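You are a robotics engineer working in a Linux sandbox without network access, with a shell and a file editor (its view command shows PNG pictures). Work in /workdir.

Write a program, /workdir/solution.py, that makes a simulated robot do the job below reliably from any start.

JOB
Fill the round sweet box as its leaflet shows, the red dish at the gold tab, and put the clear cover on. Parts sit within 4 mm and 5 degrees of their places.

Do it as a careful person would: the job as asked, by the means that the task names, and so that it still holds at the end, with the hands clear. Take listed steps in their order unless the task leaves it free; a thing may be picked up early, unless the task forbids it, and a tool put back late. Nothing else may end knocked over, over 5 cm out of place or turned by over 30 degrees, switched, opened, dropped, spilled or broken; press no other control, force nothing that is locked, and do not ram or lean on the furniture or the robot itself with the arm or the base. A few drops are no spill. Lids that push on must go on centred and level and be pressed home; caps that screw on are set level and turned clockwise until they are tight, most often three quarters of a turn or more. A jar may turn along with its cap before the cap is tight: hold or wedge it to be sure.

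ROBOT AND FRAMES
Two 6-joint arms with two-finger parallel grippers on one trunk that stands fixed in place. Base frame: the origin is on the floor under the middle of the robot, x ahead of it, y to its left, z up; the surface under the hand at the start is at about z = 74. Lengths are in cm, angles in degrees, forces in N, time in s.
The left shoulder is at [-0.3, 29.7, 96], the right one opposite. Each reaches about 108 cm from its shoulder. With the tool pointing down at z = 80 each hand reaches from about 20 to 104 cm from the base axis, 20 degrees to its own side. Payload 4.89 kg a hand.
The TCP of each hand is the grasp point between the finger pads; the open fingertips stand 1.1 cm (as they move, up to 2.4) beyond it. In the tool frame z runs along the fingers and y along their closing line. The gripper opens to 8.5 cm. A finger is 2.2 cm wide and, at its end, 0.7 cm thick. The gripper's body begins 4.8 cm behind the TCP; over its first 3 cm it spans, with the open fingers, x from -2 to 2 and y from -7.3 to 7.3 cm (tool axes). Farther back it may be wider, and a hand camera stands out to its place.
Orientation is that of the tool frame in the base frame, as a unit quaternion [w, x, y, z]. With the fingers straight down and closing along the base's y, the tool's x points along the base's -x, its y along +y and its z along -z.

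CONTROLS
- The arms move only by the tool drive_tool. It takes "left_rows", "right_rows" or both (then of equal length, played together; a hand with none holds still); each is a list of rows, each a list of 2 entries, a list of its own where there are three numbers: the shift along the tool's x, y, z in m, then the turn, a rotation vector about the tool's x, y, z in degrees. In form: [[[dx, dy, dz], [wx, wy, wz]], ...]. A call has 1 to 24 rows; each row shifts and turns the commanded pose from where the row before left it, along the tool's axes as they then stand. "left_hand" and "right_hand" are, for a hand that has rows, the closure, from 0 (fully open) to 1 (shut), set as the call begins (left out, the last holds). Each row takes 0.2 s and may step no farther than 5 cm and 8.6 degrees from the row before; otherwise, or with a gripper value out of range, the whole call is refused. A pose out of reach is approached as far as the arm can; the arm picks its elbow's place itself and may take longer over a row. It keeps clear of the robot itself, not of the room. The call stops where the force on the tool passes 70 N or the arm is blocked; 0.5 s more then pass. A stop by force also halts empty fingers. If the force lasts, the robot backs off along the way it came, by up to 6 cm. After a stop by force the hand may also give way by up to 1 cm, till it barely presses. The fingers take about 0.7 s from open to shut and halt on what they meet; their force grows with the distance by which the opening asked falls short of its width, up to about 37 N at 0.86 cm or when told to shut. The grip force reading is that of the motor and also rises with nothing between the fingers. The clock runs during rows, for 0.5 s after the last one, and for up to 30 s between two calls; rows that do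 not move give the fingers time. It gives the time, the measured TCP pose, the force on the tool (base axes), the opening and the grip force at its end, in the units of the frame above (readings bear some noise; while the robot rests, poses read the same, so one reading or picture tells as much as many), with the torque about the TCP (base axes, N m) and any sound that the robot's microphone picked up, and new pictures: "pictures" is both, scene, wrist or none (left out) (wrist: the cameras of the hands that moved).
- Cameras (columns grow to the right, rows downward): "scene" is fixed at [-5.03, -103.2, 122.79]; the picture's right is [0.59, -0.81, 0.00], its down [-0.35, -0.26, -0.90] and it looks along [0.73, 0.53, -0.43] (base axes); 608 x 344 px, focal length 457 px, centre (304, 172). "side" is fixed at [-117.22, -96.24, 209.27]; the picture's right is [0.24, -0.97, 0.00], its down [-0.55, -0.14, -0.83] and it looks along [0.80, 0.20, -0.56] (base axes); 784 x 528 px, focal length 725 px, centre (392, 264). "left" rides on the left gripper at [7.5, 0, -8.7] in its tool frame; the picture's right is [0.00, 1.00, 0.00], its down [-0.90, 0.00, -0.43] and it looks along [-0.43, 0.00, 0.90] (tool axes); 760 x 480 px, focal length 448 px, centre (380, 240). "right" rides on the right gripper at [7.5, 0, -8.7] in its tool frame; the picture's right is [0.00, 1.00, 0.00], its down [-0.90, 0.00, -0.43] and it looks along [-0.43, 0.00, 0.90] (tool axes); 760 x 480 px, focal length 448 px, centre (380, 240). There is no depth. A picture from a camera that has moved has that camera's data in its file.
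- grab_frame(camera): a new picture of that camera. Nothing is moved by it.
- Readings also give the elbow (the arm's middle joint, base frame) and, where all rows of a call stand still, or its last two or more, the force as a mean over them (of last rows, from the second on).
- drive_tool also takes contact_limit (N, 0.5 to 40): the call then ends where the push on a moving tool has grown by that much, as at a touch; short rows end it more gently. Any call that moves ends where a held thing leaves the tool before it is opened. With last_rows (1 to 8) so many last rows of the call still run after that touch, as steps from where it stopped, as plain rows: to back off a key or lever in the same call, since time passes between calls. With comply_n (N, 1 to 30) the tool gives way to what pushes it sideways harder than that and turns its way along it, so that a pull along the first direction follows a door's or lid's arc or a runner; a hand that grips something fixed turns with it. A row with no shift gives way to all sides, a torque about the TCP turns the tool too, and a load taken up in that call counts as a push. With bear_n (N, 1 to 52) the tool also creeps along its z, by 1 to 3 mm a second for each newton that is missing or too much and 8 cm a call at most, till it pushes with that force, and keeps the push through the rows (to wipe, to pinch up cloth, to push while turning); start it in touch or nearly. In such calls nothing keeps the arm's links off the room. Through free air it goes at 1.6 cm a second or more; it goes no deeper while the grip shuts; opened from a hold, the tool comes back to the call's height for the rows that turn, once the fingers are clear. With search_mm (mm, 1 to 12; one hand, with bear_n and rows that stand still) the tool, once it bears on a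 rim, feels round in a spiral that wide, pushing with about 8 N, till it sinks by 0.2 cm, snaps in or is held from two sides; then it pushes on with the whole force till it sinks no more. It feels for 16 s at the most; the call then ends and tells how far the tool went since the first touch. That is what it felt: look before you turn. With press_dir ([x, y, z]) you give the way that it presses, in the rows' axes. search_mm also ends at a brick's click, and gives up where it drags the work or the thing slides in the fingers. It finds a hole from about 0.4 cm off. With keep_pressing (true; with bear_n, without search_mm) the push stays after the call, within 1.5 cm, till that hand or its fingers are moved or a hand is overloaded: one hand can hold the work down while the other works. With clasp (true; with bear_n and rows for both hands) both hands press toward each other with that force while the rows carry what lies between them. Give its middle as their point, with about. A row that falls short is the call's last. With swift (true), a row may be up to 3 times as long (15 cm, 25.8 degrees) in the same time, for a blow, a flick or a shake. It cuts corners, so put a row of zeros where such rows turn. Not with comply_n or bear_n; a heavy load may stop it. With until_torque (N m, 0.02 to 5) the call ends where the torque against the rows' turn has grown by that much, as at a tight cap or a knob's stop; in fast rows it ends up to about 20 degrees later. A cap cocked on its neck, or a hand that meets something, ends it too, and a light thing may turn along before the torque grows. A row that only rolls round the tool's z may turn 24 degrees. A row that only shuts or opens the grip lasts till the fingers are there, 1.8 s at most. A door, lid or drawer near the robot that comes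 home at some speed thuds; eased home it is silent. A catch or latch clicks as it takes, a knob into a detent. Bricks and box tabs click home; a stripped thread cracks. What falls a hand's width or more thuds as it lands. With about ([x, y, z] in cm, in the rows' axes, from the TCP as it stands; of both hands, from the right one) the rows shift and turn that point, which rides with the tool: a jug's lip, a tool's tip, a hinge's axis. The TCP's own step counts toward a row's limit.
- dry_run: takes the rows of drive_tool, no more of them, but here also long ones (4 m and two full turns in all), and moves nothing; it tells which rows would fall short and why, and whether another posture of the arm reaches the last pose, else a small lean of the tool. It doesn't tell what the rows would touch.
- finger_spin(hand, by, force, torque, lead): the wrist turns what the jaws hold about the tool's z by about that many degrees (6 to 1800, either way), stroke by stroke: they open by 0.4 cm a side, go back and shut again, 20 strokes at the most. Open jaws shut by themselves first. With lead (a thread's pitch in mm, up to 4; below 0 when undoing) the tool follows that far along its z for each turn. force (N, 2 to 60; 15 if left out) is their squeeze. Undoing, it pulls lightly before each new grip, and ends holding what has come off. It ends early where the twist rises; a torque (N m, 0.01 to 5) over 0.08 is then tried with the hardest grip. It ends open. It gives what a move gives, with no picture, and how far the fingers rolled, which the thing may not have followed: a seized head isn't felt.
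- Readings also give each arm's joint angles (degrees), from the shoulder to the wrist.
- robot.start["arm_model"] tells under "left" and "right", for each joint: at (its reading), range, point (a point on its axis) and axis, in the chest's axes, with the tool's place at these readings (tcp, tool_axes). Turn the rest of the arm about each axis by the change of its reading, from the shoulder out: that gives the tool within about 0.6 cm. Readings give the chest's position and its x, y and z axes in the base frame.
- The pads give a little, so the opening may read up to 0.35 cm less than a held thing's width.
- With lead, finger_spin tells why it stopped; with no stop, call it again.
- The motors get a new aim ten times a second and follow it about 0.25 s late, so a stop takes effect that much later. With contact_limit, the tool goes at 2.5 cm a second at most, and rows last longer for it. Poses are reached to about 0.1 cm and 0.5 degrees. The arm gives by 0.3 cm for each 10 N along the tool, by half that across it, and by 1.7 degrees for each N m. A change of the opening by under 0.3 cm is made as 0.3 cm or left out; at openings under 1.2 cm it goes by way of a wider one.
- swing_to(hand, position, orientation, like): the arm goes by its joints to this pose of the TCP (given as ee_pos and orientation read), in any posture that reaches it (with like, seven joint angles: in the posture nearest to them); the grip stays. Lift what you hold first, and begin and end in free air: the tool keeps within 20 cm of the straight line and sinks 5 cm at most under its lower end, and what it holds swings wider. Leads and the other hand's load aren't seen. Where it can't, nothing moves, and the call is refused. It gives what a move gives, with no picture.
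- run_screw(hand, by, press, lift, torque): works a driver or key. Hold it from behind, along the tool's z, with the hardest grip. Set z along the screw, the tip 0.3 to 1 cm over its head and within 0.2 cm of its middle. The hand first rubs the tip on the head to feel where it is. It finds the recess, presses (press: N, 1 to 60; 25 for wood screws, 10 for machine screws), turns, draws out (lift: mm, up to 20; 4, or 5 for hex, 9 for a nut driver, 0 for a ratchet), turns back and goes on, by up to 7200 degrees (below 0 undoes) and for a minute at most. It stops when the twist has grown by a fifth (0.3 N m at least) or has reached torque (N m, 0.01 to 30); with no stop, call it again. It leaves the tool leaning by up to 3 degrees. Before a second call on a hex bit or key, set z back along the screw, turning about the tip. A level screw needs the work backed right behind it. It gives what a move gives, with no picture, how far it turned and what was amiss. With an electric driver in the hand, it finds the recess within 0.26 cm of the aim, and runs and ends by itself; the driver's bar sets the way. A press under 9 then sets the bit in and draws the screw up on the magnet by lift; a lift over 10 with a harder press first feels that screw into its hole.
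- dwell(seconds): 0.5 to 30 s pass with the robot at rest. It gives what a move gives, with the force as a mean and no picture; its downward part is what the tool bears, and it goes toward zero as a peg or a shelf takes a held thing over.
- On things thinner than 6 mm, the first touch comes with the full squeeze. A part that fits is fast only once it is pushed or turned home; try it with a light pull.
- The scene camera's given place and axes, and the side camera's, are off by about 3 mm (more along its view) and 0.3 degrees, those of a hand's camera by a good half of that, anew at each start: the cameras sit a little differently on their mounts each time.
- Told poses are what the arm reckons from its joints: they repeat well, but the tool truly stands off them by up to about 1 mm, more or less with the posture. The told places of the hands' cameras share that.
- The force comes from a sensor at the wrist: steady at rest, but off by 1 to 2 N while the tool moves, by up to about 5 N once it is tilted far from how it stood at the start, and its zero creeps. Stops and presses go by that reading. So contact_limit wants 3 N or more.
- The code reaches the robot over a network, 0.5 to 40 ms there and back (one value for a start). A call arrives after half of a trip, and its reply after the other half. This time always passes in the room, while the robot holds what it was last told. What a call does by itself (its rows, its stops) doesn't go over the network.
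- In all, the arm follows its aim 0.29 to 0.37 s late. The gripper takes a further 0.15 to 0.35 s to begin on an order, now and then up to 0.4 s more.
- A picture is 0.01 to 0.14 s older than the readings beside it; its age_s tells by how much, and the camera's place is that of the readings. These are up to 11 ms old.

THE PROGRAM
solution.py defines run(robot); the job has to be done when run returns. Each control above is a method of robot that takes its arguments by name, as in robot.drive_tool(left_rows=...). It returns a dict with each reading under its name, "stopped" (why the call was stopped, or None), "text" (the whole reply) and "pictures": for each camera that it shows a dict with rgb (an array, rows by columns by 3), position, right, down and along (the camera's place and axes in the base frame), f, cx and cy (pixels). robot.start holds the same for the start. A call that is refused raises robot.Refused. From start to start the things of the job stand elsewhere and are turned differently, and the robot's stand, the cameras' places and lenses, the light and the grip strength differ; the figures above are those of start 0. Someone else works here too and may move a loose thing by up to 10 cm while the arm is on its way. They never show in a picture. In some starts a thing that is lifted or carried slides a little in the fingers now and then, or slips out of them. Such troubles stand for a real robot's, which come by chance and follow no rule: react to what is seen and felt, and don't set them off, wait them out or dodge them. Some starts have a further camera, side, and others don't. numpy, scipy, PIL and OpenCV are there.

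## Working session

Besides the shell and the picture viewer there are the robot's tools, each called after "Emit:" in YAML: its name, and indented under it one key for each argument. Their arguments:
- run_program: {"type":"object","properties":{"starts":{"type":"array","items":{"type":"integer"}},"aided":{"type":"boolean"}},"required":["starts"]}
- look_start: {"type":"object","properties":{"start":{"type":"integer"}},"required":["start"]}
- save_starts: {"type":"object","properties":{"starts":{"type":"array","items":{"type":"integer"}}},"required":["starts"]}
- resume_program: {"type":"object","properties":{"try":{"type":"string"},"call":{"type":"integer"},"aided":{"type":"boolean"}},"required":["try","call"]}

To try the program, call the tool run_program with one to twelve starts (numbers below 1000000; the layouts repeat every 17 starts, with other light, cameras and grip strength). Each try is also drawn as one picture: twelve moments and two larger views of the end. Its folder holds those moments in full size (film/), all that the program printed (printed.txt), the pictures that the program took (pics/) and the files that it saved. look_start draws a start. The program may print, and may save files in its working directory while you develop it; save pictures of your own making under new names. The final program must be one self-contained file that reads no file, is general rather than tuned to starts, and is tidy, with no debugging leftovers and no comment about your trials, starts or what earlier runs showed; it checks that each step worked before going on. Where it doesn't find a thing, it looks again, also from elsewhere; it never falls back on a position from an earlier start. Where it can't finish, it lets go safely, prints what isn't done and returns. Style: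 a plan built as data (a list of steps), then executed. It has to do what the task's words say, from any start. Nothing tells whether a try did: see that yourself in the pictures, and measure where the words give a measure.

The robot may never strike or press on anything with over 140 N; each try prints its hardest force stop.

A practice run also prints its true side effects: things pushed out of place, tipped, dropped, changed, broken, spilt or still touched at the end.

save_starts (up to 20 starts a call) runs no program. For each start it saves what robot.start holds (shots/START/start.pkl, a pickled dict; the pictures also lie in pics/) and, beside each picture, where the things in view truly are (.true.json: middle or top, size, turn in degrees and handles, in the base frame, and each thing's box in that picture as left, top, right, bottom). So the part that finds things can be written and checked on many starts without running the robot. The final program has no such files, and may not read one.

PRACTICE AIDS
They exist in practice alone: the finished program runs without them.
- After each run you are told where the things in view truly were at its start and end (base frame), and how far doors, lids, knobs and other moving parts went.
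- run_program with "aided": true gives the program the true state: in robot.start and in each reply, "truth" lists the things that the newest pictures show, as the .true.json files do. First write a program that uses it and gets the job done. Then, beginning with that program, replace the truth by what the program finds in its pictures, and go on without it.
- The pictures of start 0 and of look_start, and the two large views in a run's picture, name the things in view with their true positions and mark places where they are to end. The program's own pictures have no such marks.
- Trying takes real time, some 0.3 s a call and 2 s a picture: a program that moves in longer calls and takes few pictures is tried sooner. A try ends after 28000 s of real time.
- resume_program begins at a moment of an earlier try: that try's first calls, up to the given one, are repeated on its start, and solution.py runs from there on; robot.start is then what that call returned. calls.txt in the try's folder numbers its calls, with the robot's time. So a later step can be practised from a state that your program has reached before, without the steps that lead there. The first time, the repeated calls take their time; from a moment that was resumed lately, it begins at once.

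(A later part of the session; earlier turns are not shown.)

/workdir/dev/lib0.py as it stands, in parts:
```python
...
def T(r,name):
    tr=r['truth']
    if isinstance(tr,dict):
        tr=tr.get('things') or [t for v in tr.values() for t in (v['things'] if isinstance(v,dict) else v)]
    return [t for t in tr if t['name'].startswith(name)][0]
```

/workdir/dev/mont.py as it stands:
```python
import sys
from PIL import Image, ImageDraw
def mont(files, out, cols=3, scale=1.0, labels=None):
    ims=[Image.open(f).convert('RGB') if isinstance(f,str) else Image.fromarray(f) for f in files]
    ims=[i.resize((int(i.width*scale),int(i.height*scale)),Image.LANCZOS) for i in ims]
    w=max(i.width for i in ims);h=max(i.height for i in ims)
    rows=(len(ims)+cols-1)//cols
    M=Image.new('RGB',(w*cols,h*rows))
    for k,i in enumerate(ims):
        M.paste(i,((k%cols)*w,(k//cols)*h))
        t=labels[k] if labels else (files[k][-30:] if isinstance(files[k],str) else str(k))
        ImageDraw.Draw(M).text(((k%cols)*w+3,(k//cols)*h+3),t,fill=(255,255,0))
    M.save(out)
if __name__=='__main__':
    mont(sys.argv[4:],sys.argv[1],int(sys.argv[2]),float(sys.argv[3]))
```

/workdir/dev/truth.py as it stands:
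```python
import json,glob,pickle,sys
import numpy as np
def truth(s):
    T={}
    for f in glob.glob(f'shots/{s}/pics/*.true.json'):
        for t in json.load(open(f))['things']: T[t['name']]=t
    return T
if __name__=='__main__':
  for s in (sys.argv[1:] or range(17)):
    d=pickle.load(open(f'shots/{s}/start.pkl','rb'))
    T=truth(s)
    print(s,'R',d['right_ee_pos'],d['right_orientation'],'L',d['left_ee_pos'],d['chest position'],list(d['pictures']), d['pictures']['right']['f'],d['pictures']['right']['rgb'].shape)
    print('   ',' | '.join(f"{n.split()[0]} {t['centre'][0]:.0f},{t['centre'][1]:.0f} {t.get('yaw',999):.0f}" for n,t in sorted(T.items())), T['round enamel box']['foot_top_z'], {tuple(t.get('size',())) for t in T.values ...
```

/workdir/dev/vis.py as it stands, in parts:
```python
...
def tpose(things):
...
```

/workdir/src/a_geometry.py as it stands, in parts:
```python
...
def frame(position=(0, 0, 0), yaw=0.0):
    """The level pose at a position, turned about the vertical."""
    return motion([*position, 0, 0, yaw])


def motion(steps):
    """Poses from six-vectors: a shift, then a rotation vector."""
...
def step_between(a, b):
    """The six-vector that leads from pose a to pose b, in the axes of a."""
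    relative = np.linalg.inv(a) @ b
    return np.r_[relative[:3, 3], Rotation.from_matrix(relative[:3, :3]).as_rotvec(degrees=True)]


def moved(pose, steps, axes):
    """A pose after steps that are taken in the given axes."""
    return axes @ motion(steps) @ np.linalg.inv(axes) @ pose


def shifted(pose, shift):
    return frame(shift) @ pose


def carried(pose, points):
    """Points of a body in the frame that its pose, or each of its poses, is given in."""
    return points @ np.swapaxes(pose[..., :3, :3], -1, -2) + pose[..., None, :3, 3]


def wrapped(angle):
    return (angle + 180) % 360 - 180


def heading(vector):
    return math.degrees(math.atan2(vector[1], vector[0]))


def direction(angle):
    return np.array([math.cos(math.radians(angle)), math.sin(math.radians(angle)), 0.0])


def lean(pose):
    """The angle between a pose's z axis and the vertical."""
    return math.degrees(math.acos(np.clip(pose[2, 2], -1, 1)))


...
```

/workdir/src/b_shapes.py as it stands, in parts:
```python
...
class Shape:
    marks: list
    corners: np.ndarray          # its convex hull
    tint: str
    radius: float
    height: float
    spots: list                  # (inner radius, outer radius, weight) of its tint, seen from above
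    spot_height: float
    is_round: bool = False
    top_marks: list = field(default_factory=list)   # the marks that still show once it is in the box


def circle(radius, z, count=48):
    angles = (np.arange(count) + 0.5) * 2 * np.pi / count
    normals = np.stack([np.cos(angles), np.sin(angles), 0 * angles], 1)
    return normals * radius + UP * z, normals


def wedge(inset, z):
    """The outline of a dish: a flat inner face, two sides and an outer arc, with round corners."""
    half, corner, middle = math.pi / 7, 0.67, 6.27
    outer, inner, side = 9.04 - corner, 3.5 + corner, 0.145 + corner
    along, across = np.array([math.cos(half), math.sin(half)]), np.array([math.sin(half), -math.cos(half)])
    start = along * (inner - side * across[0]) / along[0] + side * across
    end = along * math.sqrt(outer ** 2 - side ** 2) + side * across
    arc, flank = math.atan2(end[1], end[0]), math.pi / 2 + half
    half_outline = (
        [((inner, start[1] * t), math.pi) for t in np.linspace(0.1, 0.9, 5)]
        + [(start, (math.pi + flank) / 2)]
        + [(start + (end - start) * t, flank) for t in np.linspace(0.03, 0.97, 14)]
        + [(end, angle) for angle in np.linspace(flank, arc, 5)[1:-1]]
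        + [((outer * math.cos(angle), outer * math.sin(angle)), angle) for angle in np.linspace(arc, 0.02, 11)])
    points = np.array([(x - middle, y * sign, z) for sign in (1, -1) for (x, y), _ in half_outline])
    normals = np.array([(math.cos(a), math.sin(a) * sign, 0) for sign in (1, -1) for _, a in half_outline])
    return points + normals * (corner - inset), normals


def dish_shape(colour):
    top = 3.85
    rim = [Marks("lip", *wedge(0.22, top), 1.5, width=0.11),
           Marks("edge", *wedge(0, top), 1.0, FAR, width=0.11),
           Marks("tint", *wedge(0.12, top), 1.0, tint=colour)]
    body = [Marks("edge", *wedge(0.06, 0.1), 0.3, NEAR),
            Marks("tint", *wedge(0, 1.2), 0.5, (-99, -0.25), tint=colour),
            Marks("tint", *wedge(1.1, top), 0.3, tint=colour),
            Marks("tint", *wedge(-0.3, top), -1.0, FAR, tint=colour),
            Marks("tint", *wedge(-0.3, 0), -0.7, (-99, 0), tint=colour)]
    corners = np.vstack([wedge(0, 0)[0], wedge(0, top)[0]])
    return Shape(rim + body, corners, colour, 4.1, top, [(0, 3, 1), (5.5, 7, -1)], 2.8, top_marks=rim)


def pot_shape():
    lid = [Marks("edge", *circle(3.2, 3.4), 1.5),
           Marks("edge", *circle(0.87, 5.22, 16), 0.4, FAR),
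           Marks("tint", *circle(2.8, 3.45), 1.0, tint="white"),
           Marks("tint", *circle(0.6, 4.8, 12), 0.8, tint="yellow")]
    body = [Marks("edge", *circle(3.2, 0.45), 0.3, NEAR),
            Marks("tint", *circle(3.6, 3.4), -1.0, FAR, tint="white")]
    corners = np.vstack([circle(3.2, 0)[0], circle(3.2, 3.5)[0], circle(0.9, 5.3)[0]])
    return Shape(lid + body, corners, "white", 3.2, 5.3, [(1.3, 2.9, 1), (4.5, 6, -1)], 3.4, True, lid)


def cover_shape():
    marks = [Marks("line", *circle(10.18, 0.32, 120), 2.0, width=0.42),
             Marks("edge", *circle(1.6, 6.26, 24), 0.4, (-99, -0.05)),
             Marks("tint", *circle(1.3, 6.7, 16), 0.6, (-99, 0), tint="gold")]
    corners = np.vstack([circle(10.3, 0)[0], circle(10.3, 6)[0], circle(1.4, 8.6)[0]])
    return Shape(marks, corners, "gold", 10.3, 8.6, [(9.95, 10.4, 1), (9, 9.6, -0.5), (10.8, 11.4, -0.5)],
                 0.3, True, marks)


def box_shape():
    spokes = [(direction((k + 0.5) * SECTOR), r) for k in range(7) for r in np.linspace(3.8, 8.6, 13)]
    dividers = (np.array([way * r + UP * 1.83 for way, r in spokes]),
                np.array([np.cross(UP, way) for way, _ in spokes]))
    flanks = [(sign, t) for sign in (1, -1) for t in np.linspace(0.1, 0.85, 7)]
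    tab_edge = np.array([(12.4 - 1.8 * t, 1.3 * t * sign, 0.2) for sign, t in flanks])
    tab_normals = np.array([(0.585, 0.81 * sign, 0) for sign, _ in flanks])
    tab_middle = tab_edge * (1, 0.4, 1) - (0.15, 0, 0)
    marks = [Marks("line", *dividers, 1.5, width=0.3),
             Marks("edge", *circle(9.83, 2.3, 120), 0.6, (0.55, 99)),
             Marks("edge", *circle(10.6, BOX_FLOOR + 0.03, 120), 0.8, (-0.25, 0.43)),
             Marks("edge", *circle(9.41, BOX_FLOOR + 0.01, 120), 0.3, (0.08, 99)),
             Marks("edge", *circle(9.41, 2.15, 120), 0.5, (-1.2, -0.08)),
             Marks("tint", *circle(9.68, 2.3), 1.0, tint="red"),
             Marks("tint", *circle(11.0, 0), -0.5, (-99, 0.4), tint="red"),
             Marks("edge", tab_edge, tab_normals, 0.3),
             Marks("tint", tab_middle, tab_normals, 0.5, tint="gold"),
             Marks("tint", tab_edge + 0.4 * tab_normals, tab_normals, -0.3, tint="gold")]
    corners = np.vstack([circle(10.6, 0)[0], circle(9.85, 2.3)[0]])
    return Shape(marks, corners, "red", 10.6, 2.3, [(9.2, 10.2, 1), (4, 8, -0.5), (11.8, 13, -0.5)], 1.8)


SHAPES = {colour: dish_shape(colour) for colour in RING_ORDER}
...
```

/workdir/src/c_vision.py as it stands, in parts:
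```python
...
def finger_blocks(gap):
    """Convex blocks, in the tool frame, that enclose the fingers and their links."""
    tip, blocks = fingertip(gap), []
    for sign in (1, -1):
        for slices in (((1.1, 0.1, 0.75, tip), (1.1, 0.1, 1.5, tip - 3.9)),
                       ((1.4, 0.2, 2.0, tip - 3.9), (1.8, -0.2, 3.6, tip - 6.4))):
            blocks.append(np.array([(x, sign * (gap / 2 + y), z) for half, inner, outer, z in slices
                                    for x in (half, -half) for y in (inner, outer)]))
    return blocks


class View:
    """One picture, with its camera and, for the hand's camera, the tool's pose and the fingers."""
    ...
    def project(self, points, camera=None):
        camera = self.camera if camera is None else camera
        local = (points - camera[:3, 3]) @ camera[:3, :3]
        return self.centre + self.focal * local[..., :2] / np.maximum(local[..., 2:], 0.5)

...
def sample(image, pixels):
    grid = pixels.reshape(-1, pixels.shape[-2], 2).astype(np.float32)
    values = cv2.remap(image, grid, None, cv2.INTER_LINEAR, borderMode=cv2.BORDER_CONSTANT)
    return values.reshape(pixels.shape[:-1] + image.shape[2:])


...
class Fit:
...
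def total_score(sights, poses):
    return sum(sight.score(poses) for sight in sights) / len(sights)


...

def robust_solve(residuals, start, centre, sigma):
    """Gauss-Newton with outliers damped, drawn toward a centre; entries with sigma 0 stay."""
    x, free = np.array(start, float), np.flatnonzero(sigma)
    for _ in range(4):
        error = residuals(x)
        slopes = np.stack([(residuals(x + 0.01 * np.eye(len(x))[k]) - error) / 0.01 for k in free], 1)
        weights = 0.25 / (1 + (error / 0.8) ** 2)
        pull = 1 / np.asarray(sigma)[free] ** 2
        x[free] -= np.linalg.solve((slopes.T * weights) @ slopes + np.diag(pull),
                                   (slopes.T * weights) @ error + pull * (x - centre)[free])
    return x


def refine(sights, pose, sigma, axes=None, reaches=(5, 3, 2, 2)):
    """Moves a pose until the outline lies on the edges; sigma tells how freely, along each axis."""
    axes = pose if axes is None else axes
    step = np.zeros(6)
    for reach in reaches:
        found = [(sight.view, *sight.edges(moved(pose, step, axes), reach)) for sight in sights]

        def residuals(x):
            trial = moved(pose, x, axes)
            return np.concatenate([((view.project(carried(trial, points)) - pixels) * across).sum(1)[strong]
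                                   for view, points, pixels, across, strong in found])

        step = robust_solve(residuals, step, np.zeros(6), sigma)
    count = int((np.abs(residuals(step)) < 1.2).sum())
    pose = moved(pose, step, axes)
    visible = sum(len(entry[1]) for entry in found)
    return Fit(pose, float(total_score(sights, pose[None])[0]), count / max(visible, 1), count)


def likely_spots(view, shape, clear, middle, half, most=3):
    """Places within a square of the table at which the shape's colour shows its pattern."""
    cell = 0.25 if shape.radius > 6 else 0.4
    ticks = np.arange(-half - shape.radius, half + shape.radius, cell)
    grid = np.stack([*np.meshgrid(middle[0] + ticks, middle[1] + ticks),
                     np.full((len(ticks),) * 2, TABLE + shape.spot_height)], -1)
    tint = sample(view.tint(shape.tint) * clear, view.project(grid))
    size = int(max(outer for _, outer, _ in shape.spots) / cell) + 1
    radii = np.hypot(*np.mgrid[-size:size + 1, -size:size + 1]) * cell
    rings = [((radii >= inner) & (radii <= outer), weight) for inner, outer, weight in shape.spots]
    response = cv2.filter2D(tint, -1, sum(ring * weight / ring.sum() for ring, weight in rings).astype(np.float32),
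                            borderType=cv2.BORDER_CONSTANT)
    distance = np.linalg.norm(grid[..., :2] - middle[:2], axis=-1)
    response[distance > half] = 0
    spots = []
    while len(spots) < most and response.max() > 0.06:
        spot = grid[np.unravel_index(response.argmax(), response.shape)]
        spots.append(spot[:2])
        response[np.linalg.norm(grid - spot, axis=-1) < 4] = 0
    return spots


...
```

View /workdir/dev/a.png

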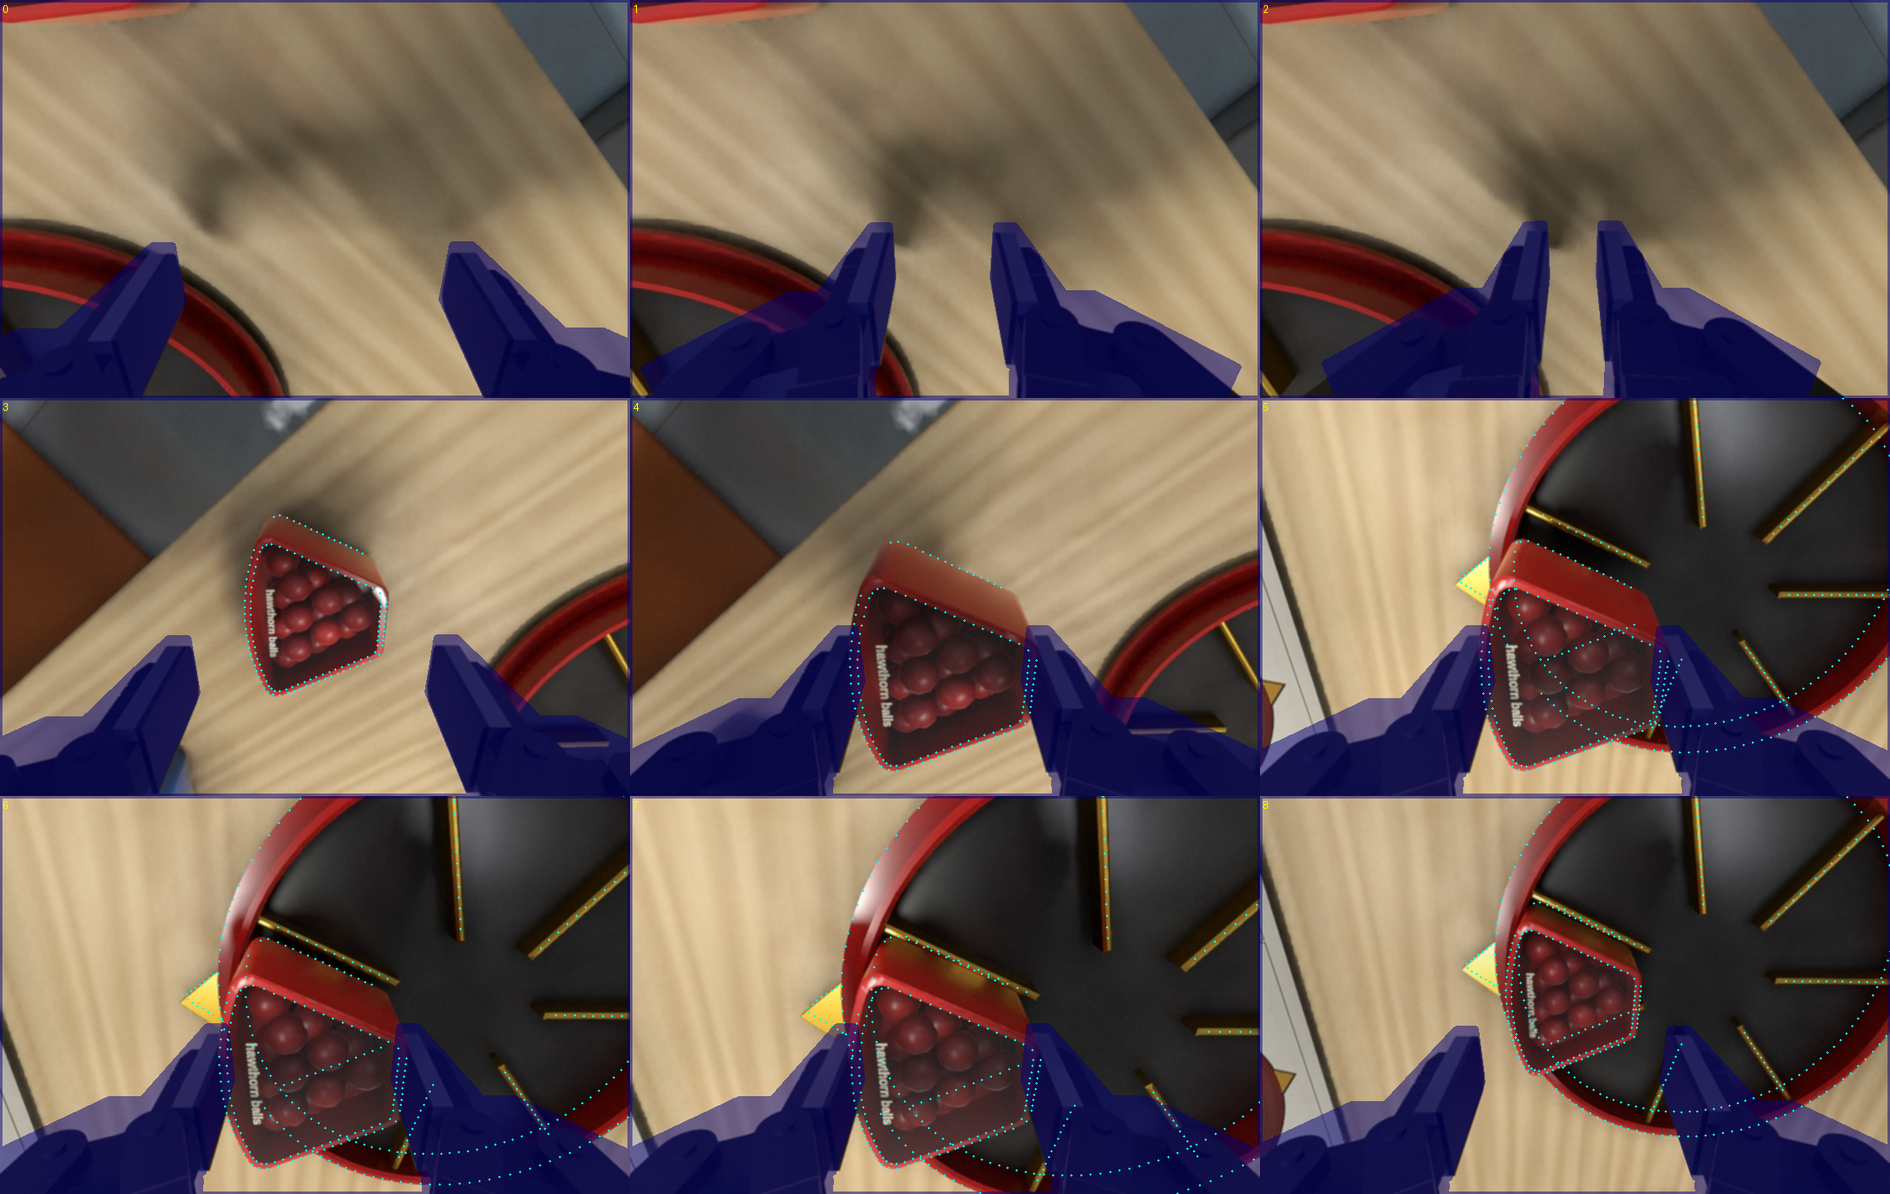

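```bash
cd /workdir; python3 - <<'E'
exec(open('/workdir/dev/vis.py').read())
from truth import truth
import collections
names=collections.Counter()
order="yellow orange red pink purple blue green pot cover".split()
for s in sorted(int(x) for x in os.listdir('shots')):
    TT=truth(s); names.update(TT.keys()); T=tpose(TT.values())
    worst=(99,)
    for i,n in enumerate(order[:7]):
        if n not in T: continue
        for sg in (1,-1):
            f=carried(T[n],np.array([[sg*(3.3+d),w,0] for d in (0,1.1) for w in (-1.1,0,1.1)]))[:,:2]
            for m in order[i+1:]+['box']:
                if m not in T: continue
                h=cv2.convexHull(carried(T[m],SHAPES[m].corners)[:,:2].astype(np.float32))
                d=min(-cv2.pointPolygonTest(h,(float(a),float(b)),True) for a,b in f)
                worst=min(worst,(round(d,2),n,m))
    lf=[t for k,t in TT.items() if 'leaf' in k]
    b=T['box'][:2,3]
    print(s,len(T),worst,'box v',round((b[0]-b[1])/2**.5,1),'leaf v',[round((t['centre'][0]-t['centre'][1])/2**.5,1) for t in lf],'maxr',round(max(np.hypot(*(p[:2,3]-(6,-42))) for p in T.values()),1),'minr',round(min(np.hypot(*(p[:2,3]-(6,-42))) for p in T.values()),1))
print(names); print(lf)
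E
```

```text
0 10 (6.08, 'yellow', 'purple') box v 83.4 leaf v [] maxr 88.4 minr 34.0
1 10 (2.84, 'red', 'blue') box v 84.3 leaf v [] maxr 89.0 minr 33.7
2 10 (1.53, 'pink', 'box') box v 83.3 leaf v [] maxr 93.7 minr 29.5
3 10 (3.68, 'blue', 'cover') box v 89.4 leaf v [] maxr 84.4 minr 36.8
4 10 (5.02, 'orange', 'pot') box v 87.2 leaf v [114.0] maxr 87.6 minr 30.8
5 10 (1.07, 'orange', 'pink') box v 81.7 leaf v [] maxr 88.4 minr 33.3
6 10 (2.53, 'pink', 'box') box v 82.5 leaf v [] maxr 88.7 minr 31.9
7 10 (3.84, 'yellow', 'box') box v 82.5 leaf v [] maxr 89.3 minr 34.2
8 10 (3.83, 'orange', 'pink') box v 84.0 leaf v [] maxr 80.8 minr 31.9
9 10 (1.99, 'pink', 'box') box v 80.5 leaf v [] maxr 88.8 minr 37.5
10 10 (0.85, 'orange', 'green') box v 85.7 leaf v [] maxr 86.5 minr 34.4
11 10 (1.9, 'pink', 'purple') box v 83.1 leaf v [] maxr 83.2 minr 38.9
12 10 (4.68, 'pink', 'green') box v 85.3 leaf v [] maxr 85.8 minr 33.9
13 10 (2.86, 'yellow', 'purple') box v 82.5 leaf v [] maxr 88.7 minr 32.9
14 10 (4.48, 'orange', 'purple') box v 88.0 leaf v [115.0] maxr 91.7 minr 36.6
15 10 (3.06, 'orange', 'purple') box v 84.7 leaf v [] maxr 81.7 minr 36.1
16 10 (1.33, 'orange', 'purple') box v 83.2 leaf v [] maxr 85.9 minr 33.0
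17 10 (6.08, 'yellow', 'purple') box v 83.4 leaf v [] maxr 88.4 minr 34.0
18 10 (2.89, 'red', 'blue') box v 84.3 leaf v [] maxr 89.0 minr 33.8
21 10 (5.02, 'orange', 'pot') box v 87.3 leaf v [] maxr 87.6 minr 30.8
22 10 (1.13, 'orange', 'pink') box v 81.8 leaf v [] maxr 88.4 minr 33.3
24 10 (3.84, 'yellow', 'box') box v 82.5 leaf v [] maxr 89.3 minr 34.2
27 10 (0.85, 'orange', 'green') box v 85.7 leaf v [] maxr 86.5 minr 34.4
30 10 (2.76, 'yellow', 'purple') box v 82.5 leaf v [] maxr 88.7 minr 32.9
31 10 (4.48, 'orange', 'purple') box v 88.0 leaf v [] maxr 91.7 minr 36.6
34 10 (6.04, 'yellow', 'purple') box v 83.5 leaf v [] maxr 88.4 minr 34.0
35 10 (2.89, 'red', 'blue') box v 84.3 leaf v [111.9] maxr 89.0 minr 33.8
38 10 (5.02, 'orange', 'pot') box v 87.3 leaf v [] maxr 87.6 minr 30.8
39 10 (1.07, 'orange', 'pink') box v 81.7 leaf v [] maxr 88.4 minr 33.3
41 10 (3.84, 'yellow', 'box') box v 82.5 leaf v [] maxr 89.3 minr 34.2
44 10 (0.85, 'orange', 'green') box v 85.7 leaf v [] maxr 86.5 minr 34.4
47 10 (2.76, 'yellow', 'purple') box v 82.5 leaf v [] maxr 88.7 minr 32.9
48 10 (4.48, 'orange', 'purple') box v 88.0 leaf v [] maxr 91.7 minr 36.6
51 10 (6.08, 'yellow', 'purple') box v 83.4 leaf v [] maxr 88.4 minr 34.0
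52 10 (2.89, 'red', 'blue') box v 84.3 leaf v [111.9] maxr 89.0 minr 33.8
55 10 (5.02, 'orange', 'pot') box v 87.3 leaf v [] maxr 87.6 minr 30.8
58 10 (3.79, 'yellow', 'box') box v 82.5 leaf v [] maxr 89.3 minr 34.2
Counter({'round enamel box': 37, 'red sweet dish': 37, 'orange sweet dish': 37, 'yellow sweet dish': 37, 'green sweet dish': 37, 'blue sweet dish': 37, 'purple sweet dish': 37, 'pink sweet dish': 37, 'white centre pot': 37, 'clear cover': 37, 'spray bottle': 9, 'spray bottle trigger': 7, 'sweet box leaflet': 4, 'price scale plug': 3, 'price scale cord': 2})
[]
```

```bash
cd /workdir; python3 - <<'E'
exec(open('/workdir/dev/vis.py').read())
from truth import truth
for s in sorted(int(x) for x in os.listdir('shots')):
    TT=truth(s)
    for k,t in TT.items():
        if ('spray' in k or 'price' in k or 'leaf' in k) and s<20: print(s,k,t['centre'],t.get('size'),t.get('foot_top_z'),'box',TT['round enamel box']['centre'])
E
python3 dev/mont.py dev/a.png 3 1.0 shots/{3,4,5,10,14,2}/pics/*right.png
```

```text
2 spray bottle trigger [14.5, -103.5, 102.5] None None box [64.3, -54.8, 75.1]
2 spray bottle [17.7, -105.4, 93.5] [11.1, 5.8, 27.0] [80.0, 107.0] box [64.3, -54.8, 75.1]
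3 price scale plug [4.5, -90.3, 89.0] [3.6, 4.0, 4.3] [87.0, 91.0] box [60.9, -64.2, 75.1]
3 price scale cord [-5.1, -85.9, 81.2] None None box [60.9, -64.2, 75.1]
4 sweet box leaflet [79.8, -81.4, 87.3] [42.0, 19.3, 26.5] [74.0, 100.5] box [65.0, -58.2, 75.1]
6 spray bottle trigger [14.5, -103.5, 102.5] None None box [62.3, -53.1, 75.1]
6 spray bottle [17.7, -105.4, 93.5] [11.1, 5.8, 27.0] [80.0, 107.0] box [62.3, -53.1, 75.1]
8 spray bottle [17.7, -105.4, 93.5] [11.1, 5.8, 27.0] [80.0, 107.0] box [63.6, -53.9, 75.1]
9 spray bottle [17.7, -105.4, 93.5] [11.1, 5.8, 27.0] [80.0, 107.0] box [61.1, -52.8, 75.1]
9 spray bottle trigger [14.5, -103.5, 102.5] None None box [61.1, -52.8, 75.1]
11 spray bottle trigger [14.5, -103.5, 102.5] None None box [63.6, -52.7, 75.1]
11 spray bottle [17.7, -105.4, 93.5] [11.1, 5.8, 27.0] [80.0, 107.0] box [63.6, -52.7, 75.1]
12 spray bottle trigger [14.5, -103.5, 102.5] None None box [61.7, -57.6, 75.1]
12 price scale plug [4.5, -83.3, 89.0] [3.6, 4.0, 4.3] [87.0, 91.0] box [61.7, -57.6, 75.1]
12 spray bottle [17.7, -105.4, 93.5] [11.1, 5.8, 27.0] [80.0, 107.0] box [61.7, -57.6, 75.1]
12 price scale cord [-5.1, -78.8, 81.2] None None box [61.7, -57.6, 75.1]
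14 sweet box leaflet [87.5, -75.1, 87.3] [42.0, 19.3, 26.5] [74.0, 100.5] box [66.0, -57.2, 75.1]
15 spray bottle [17.7, -105.4, 93.5] [11.1, 5.8, 27.0] [80.0, 107.0] box [64.2, -54.3, 75.1]
```

View /workdir/dev/a.png

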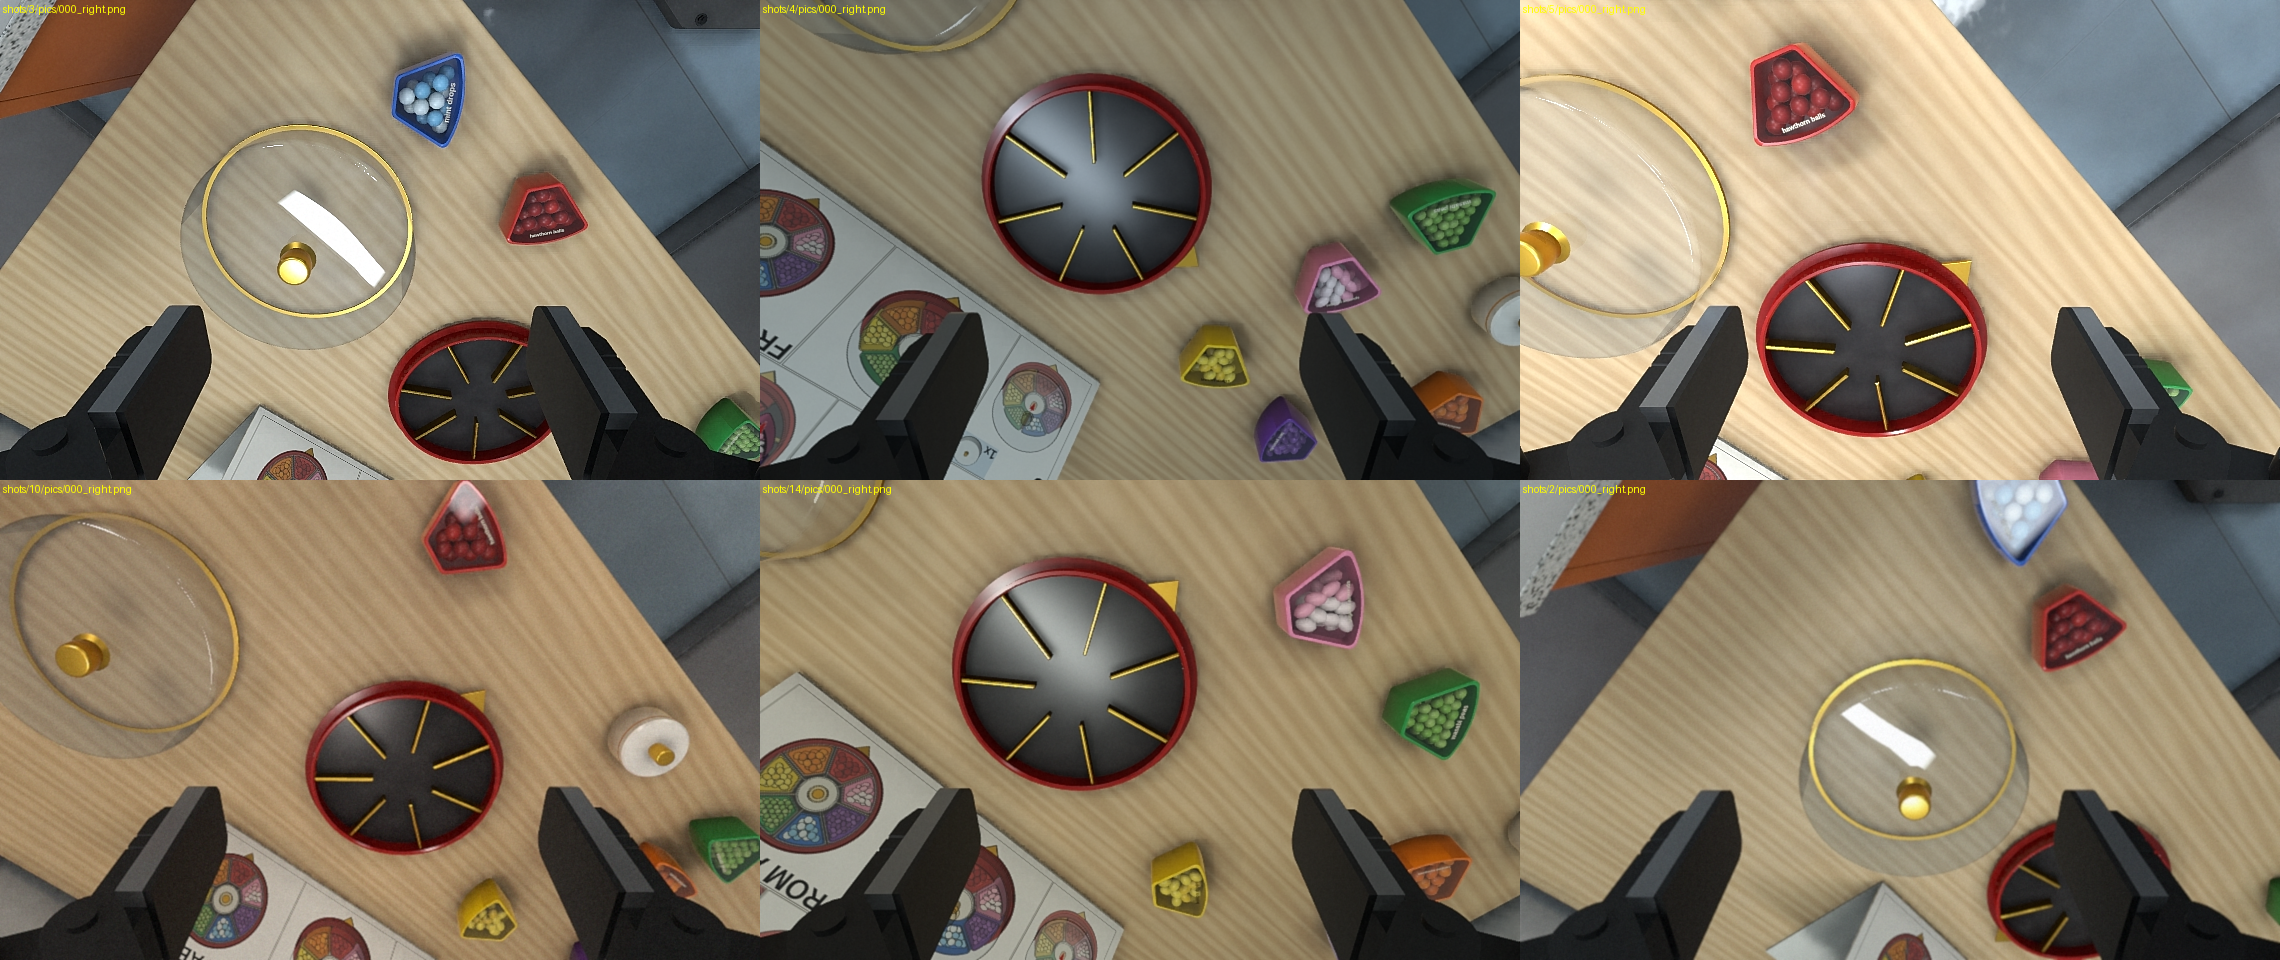

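```bash
cd /workdir; python3 - <<'E'
s=open('src/c_vision.py').read()
s=s.replace("(1.8, -0.2, 3.6, tip - 6.4)","(1.9, -0.2, 4.0, tip - 7.0)")
s=s.replace('''def robust_solve(residuals, start, centre, sigma):
    """Gauss-Newton with outliers damped, drawn toward a centre; entries with sigma 0 stay."""
    x, free = np.array(start, float), np.flatnonzero(sigma)
    for _ in range(4):''','''def robust_solve(residuals, start, sigma, rounds=4):
    """Gauss-Newton with outliers damped, drawn toward zero; entries with sigma 0 stay."""
    x, free = np.array(start, float), np.flatnonzero(sigma)
    for _ in range(rounds):''').replace("pull * (x - centre)[free]","pull * x[free]")
old=s[s.index("def refine("):s.index("def likely_spots")]
new='''def misfit(view, edges, pose, camera=None):
    """By how many pixels a body's outline misses the edges that were found for it."""
    points, pixels, across, strong = edges
    return ((view.project(carried(pose, points), camera) - pixels) * across).sum(1)[strong]


def refine(sights, pose, sigma, axes=None, start=None):
    """Moves a pose until the outline lies on the edges; sigma tells how freely, along each axis."""
    axes = pose if axes is None else axes
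    step = np.zeros(6) if start is None else step_between(axes, start @ np.linalg.inv(pose) @ axes)
    for reach in (5, 3, 2, 2):
        found = [(sight.view, sight.edges(moved(pose, step, axes), reach)) for sight in sights]

        def residuals(x):
            return np.concatenate([misfit(view, edges, moved(pose, x, axes)) for view, edges in found])

        step = robust_solve(residuals, step, sigma)
    count = int((np.abs(residuals(step)) < 1.2).sum())
    visible = sum(len(edges[0]) for _, edges in found)
    pose = moved(pose, step, axes)
    return Fit(pose, float(total_score(sights, pose[None])[0]), count / max(visible, 1), count)


def calibrate(sights, pose):
    """From several sights of the box: how the camera sits off its told place, and the box's pose."""
    found = [(sight.view, sight.edges(refine([sight], pose, (1, 1, 0.3, 0, 0, 3)).pose, 2)) for sight in sights]

    def residuals(x):
        return np.concatenate([misfit(view, edges, pose @ motion(x[6:]), view.told @ motion(x[:6]))
                               for view, edges in found])

    x = robust_solve(residuals, np.zeros(12), [0.2] * 6 + [1, 1, 0, 0, 0, 3], rounds=15)
    return motion(x[:6]), pose @ motion(x[6:]), float(np.median(np.abs(residuals(x))))


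'''
s=s.replace(old,new)
open('src/c_vision.py','w').write(s)

s=open('src/b_shapes.py').read()
s=s.replace('''    corners: np.ndarray          # its convex hull
''','''    bodies: list                 # its opaque pieces, each by its corners
''').replace("def circle(radius, z, count=48)","def circle(radius, z, count=49)").replace(", 120)",", 119)")
s=s.replace('''    corners = np.vstack([wedge(0, 0)[0], wedge(0, top)[0]])
    return Shape(rim + body, corners,''','''    bodies = [np.vstack([wedge(0, 0)[0], wedge(0, top)[0]])]
    return Shape(rim + body, bodies,''')
s=s.replace('''    corners = np.vstack([circle(3.2, 0)[0], circle(3.2, 3.5)[0], circle(0.9, 5.3)[0]])
    return Shape(lid + body, corners,''','''    bodies = [drum(3.2, 0, 3.5), drum(0.9, 3.5, 5.3)]
    return Shape(lid + body, bodies,''')
s=s.replace('''    corners = np.vstack([circle(10.3, 0)[0], circle(10.3, 6)[0], circle(1.4, 8.6)[0]])
    return Shape(marks, corners,''','''    band = np.stack([circle(radius, z, 28)[0] for radius in (10, 10.4) for z in (0, 0.5)], 1)
    bodies = [drum(1.6, 6.2, 8.6), *np.concatenate([band, np.roll(band, 1, 0)], 1)]
    return Shape(marks, bodies,''')
s=s.replace('''    corners = np.vstack([circle(10.6, 0)[0], circle(9.85, 2.3)[0]])
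    return Shape(marks, corners,''','''    return Shape(marks, [drum(10.6, 0, 2.3)],''')
s=s.replace('''def wedge(''','''def drum(radius, bottom, top):
    return np.vstack([circle(radius, z, 21)[0] for z in (bottom, top)])


def wedge(''')
s=s.replace("(12.4 - 1.8 * t, 1.3 * t * sign, 0.2)","(12.4 - 1.8 * t, 1.45 * t * sign, 0.35)")
open('src/b_shapes.py','w').write(s)
E
cat > src/d_arm.py <<'E'

# ---------------------------------------------------------------- the arm

DOWN = np.diag([-1.0, 1.0, -1.0, 1.0])     # the tool pointing down and closing along y
SHOULDER = np.array([6.0, -42.0, 96.0])    # on the axis of the right arm's first joint
ARM_LENGTH, WRIST_OUT, WRIST_ASIDE, HAND_LENGTH = 80.8, 10.0, 13.4, 24.2
ROLL_LIMIT = 172
STILL = [[0, 0, 0], [0, 0, 0]]


class Trouble(Exception):
    """Something did not go as planned."""


def bearing(position):
    """The heading of the arm's plane while the tool is at a position."""
    offset = position[:2] - SHOULDER[:2]
    return heading(offset) - math.degrees(math.asin(min(WRIST_ASIDE / np.linalg.norm(offset), 1)))


def posture(tool):
    """A tool pose as its position, its tilt about x and y, and the roll of the wrist."""
    axis = np.cross(-UP, tool[:3, 2])
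    tilt = axis / max(np.linalg.norm(axis), 1e-9) * lean(tool @ DOWN)
    upright = motion([0, 0, 0, *-tilt]) @ tool @ DOWN
    return np.r_[tool[:3, 3], tilt[:2], wrapped(bearing(tool[:3, 3]) - heading(upright[:3, 0]))]


def tool_pose(numbers):
    return motion([*numbers[:5], 0]) @ frame(yaw=bearing(numbers[:3]) - numbers[5]) @ DOWN


def reachable(tool, rise=0.0):
    """The pose with the roll in range, leaning outward if that is needed to reach it, or this far above it."""
    numbers = posture(tool)
    numbers[5] = np.clip(numbers[5], -ROLL_LIMIT, ROLL_LIMIT)
    wrist = tool[:3, 3] - HAND_LENGTH * tool[:3, 2] + rise * UP - SHOULDER
    out = math.sqrt(max(wrist[0] ** 2 + wrist[1] ** 2 - WRIST_ASIDE ** 2, 0))
    excess = max(out - WRIST_OUT - math.sqrt(ARM_LENGTH ** 2 - wrist[2] ** 2), 0)
    axis = np.cross(-UP, direction(bearing(tool[:3, 3])))
    numbers[3:5] += axis[:2] * min(math.degrees(excess / HAND_LENGTH), 35)
    return tool_pose(numbers)


class Arm:
    """The right arm, with its gripper and its camera."""

    def __init__(self, robot):
        self.robot = robot
        self.correction = np.eye(4)
        self.read(robot.start)

    def read(self, reply):
        w, x, y, z = reply["right_orientation"]
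        self.tool = np.eye(4)
        self.tool[:3, :3] = Rotation.from_quat([x, y, z, w]).as_matrix()
        self.tool[:3, 3] = reply["right_ee_pos"]
        self.gap = reply["right_finger_gap"]

    def drive(self, rows, **options):
        """Plays rows and tells why they were stopped, if they were."""
        try:
            reply = self.robot.drive_tool(right_rows=rows, **options)
        except self.robot.Refused as refusal:
            raise Trouble(f"a move was refused: {refusal}") from None
        self.read(reply)
        return reply["stopped"]

    def glide(self, target, pace, **options):
        """Goes straight to a pose, easing in and out, and tells why it was stopped, if it was."""
        while True:
            start = posture(self.tool)
            way = posture(target) - start

            def steps(shares):
                poses = [tool_pose(start + way * share) for share in (0, *shares)]
                return np.array([step_between(a, b) for a, b in zip(poses, poses[1:])])

            sizes = np.linalg.norm(steps(np.arange(1, 11) / 10).reshape(-1, 2, 3), axis=-1)
            needed = max(10 * (sizes / (pace, 7.5)).max(), 1)
            calls = math.ceil(needed / 21)
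            count = math.ceil(needed / calls) + 2
            speeds = np.minimum(np.minimum(np.arange(count) + 1, count - np.arange(count)), 3)
            rows = [[(step[:3] / 100).tolist(), step[3:].tolist()]
                    for step in steps(np.cumsum(speeds) / speeds.sum() / calls)]
            stopped = self.drive(rows + [STILL], **options)
            if stopped or calls == 1:
                return stopped

    def move(self, target, pace=3.5):
        """Goes to a pose through free air."""
        for _ in range(3):
            stopped = self.glide(target, pace)
            if stopped:
                raise Trouble(stopped)
            miss = step_between(self.tool, target)
            if np.linalg.norm(miss[:3]) < 0.3 and np.linalg.norm(miss[3:]) < 1.5:
                return
        raise Trouble("a pose is out of reach")

    def rise_to(self, z, pace=2.0):
        if self.tool[2, 3] < z - 0.1:
            self.move(reachable(shifted(self.tool, UP * (z - self.tool[2, 3]))), pace)

    def feel_to(self, target, force, pace=0.25):
        """Goes slowly to a pose and tells whether a touch ended the move."""
        return bool(self.glide(target, pace, contact_limit=force))

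    def open_to(self, gap):
        if abs(gap - self.gap) > 0.25:
            self.drive([STILL] * 2, right_hand=float(np.clip(1 - gap / FULL_GAP, 0, 1)))

    def look(self):
        picture = self.robot.grab_frame(camera="right")["pictures"]["right"]
        return View(picture, self.tool, self.gap, self.correction)

    def look_from_afar(self):
        return View(self.robot.grab_frame(camera="scene")["pictures"]["scene"])
E
cat > dev/cover.py <<'E'
exec(open('/workdir/dev/vis.py').read())
from truth import truth
import itertools
M=np.eye(4); M[:3,:3]=Rotation.from_matrix(np.array([[0,1,0],[-.9027,0,-.4303],[-.4303,0,.9027]]).T).as_matrix(); M[:3,3]=[7.5,0,-8.73]
def pic(tool):
    C=tool@M; return dict(rgb=np.zeros((480,760,3)),right=C[:3,0],down=C[:3,1],along=C[:3,2],position=C[:3,3],f=448,cx=380,cy=240)
v=View(pic(np.eye(4)),np.eye(4))
Ts=[tpose(truth(s).values()) for s in range(17)]
res={}
for out,side,roll in itertools.product((-25,-15,-5,5),(-20,-10,0,15,28),(-160,-120,-90,-60,-30,0,30,60,90,120,160)):
    seen=[]
    for T in Ts:
        b=T['box'][:3,3]; a=heading(b-SHOULDER); p=b+out*direction(a)+side*direction(a+90); p[2]=112
        v.camera=tool_pose(np.r_[p,0,0,roll])@M
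        for n in SHAPES:
            if n=='box': continue
            pts=carried(T[n],np.vstack([m.points for m in SHAPES[n].marks]))
            seen.append(sample(v.clear,v.project(pts)).mean()>.9)
    res[out,side,roll]=np.array(seen)
cov=np.zeros(len(seen),int)
for i in range(7):
    k=max(res,key=lambda k:(res[k]/8.0**cov).sum()); cov+=res[k]; print(k,res[k].mean().round(2),(cov>0).mean().round(3),(cov>1).mean().round(3)); del res[k]
E
python3 dev/cover.py
```

```text
(-15, 28, 30) 0.66 0.66 0.0
(-25, 0, 30) 0.39 0.967 0.078
(5, 15, -60) 0.64 1.0 0.641
(5, -20, 160) 0.35 1.0 0.948
(5, 15, -90) 0.63 1.0 1.0
(-25, -10, 0) 0.35 1.0 1.0
(-5, 28, 0) 0.61 1.0 1.0
```

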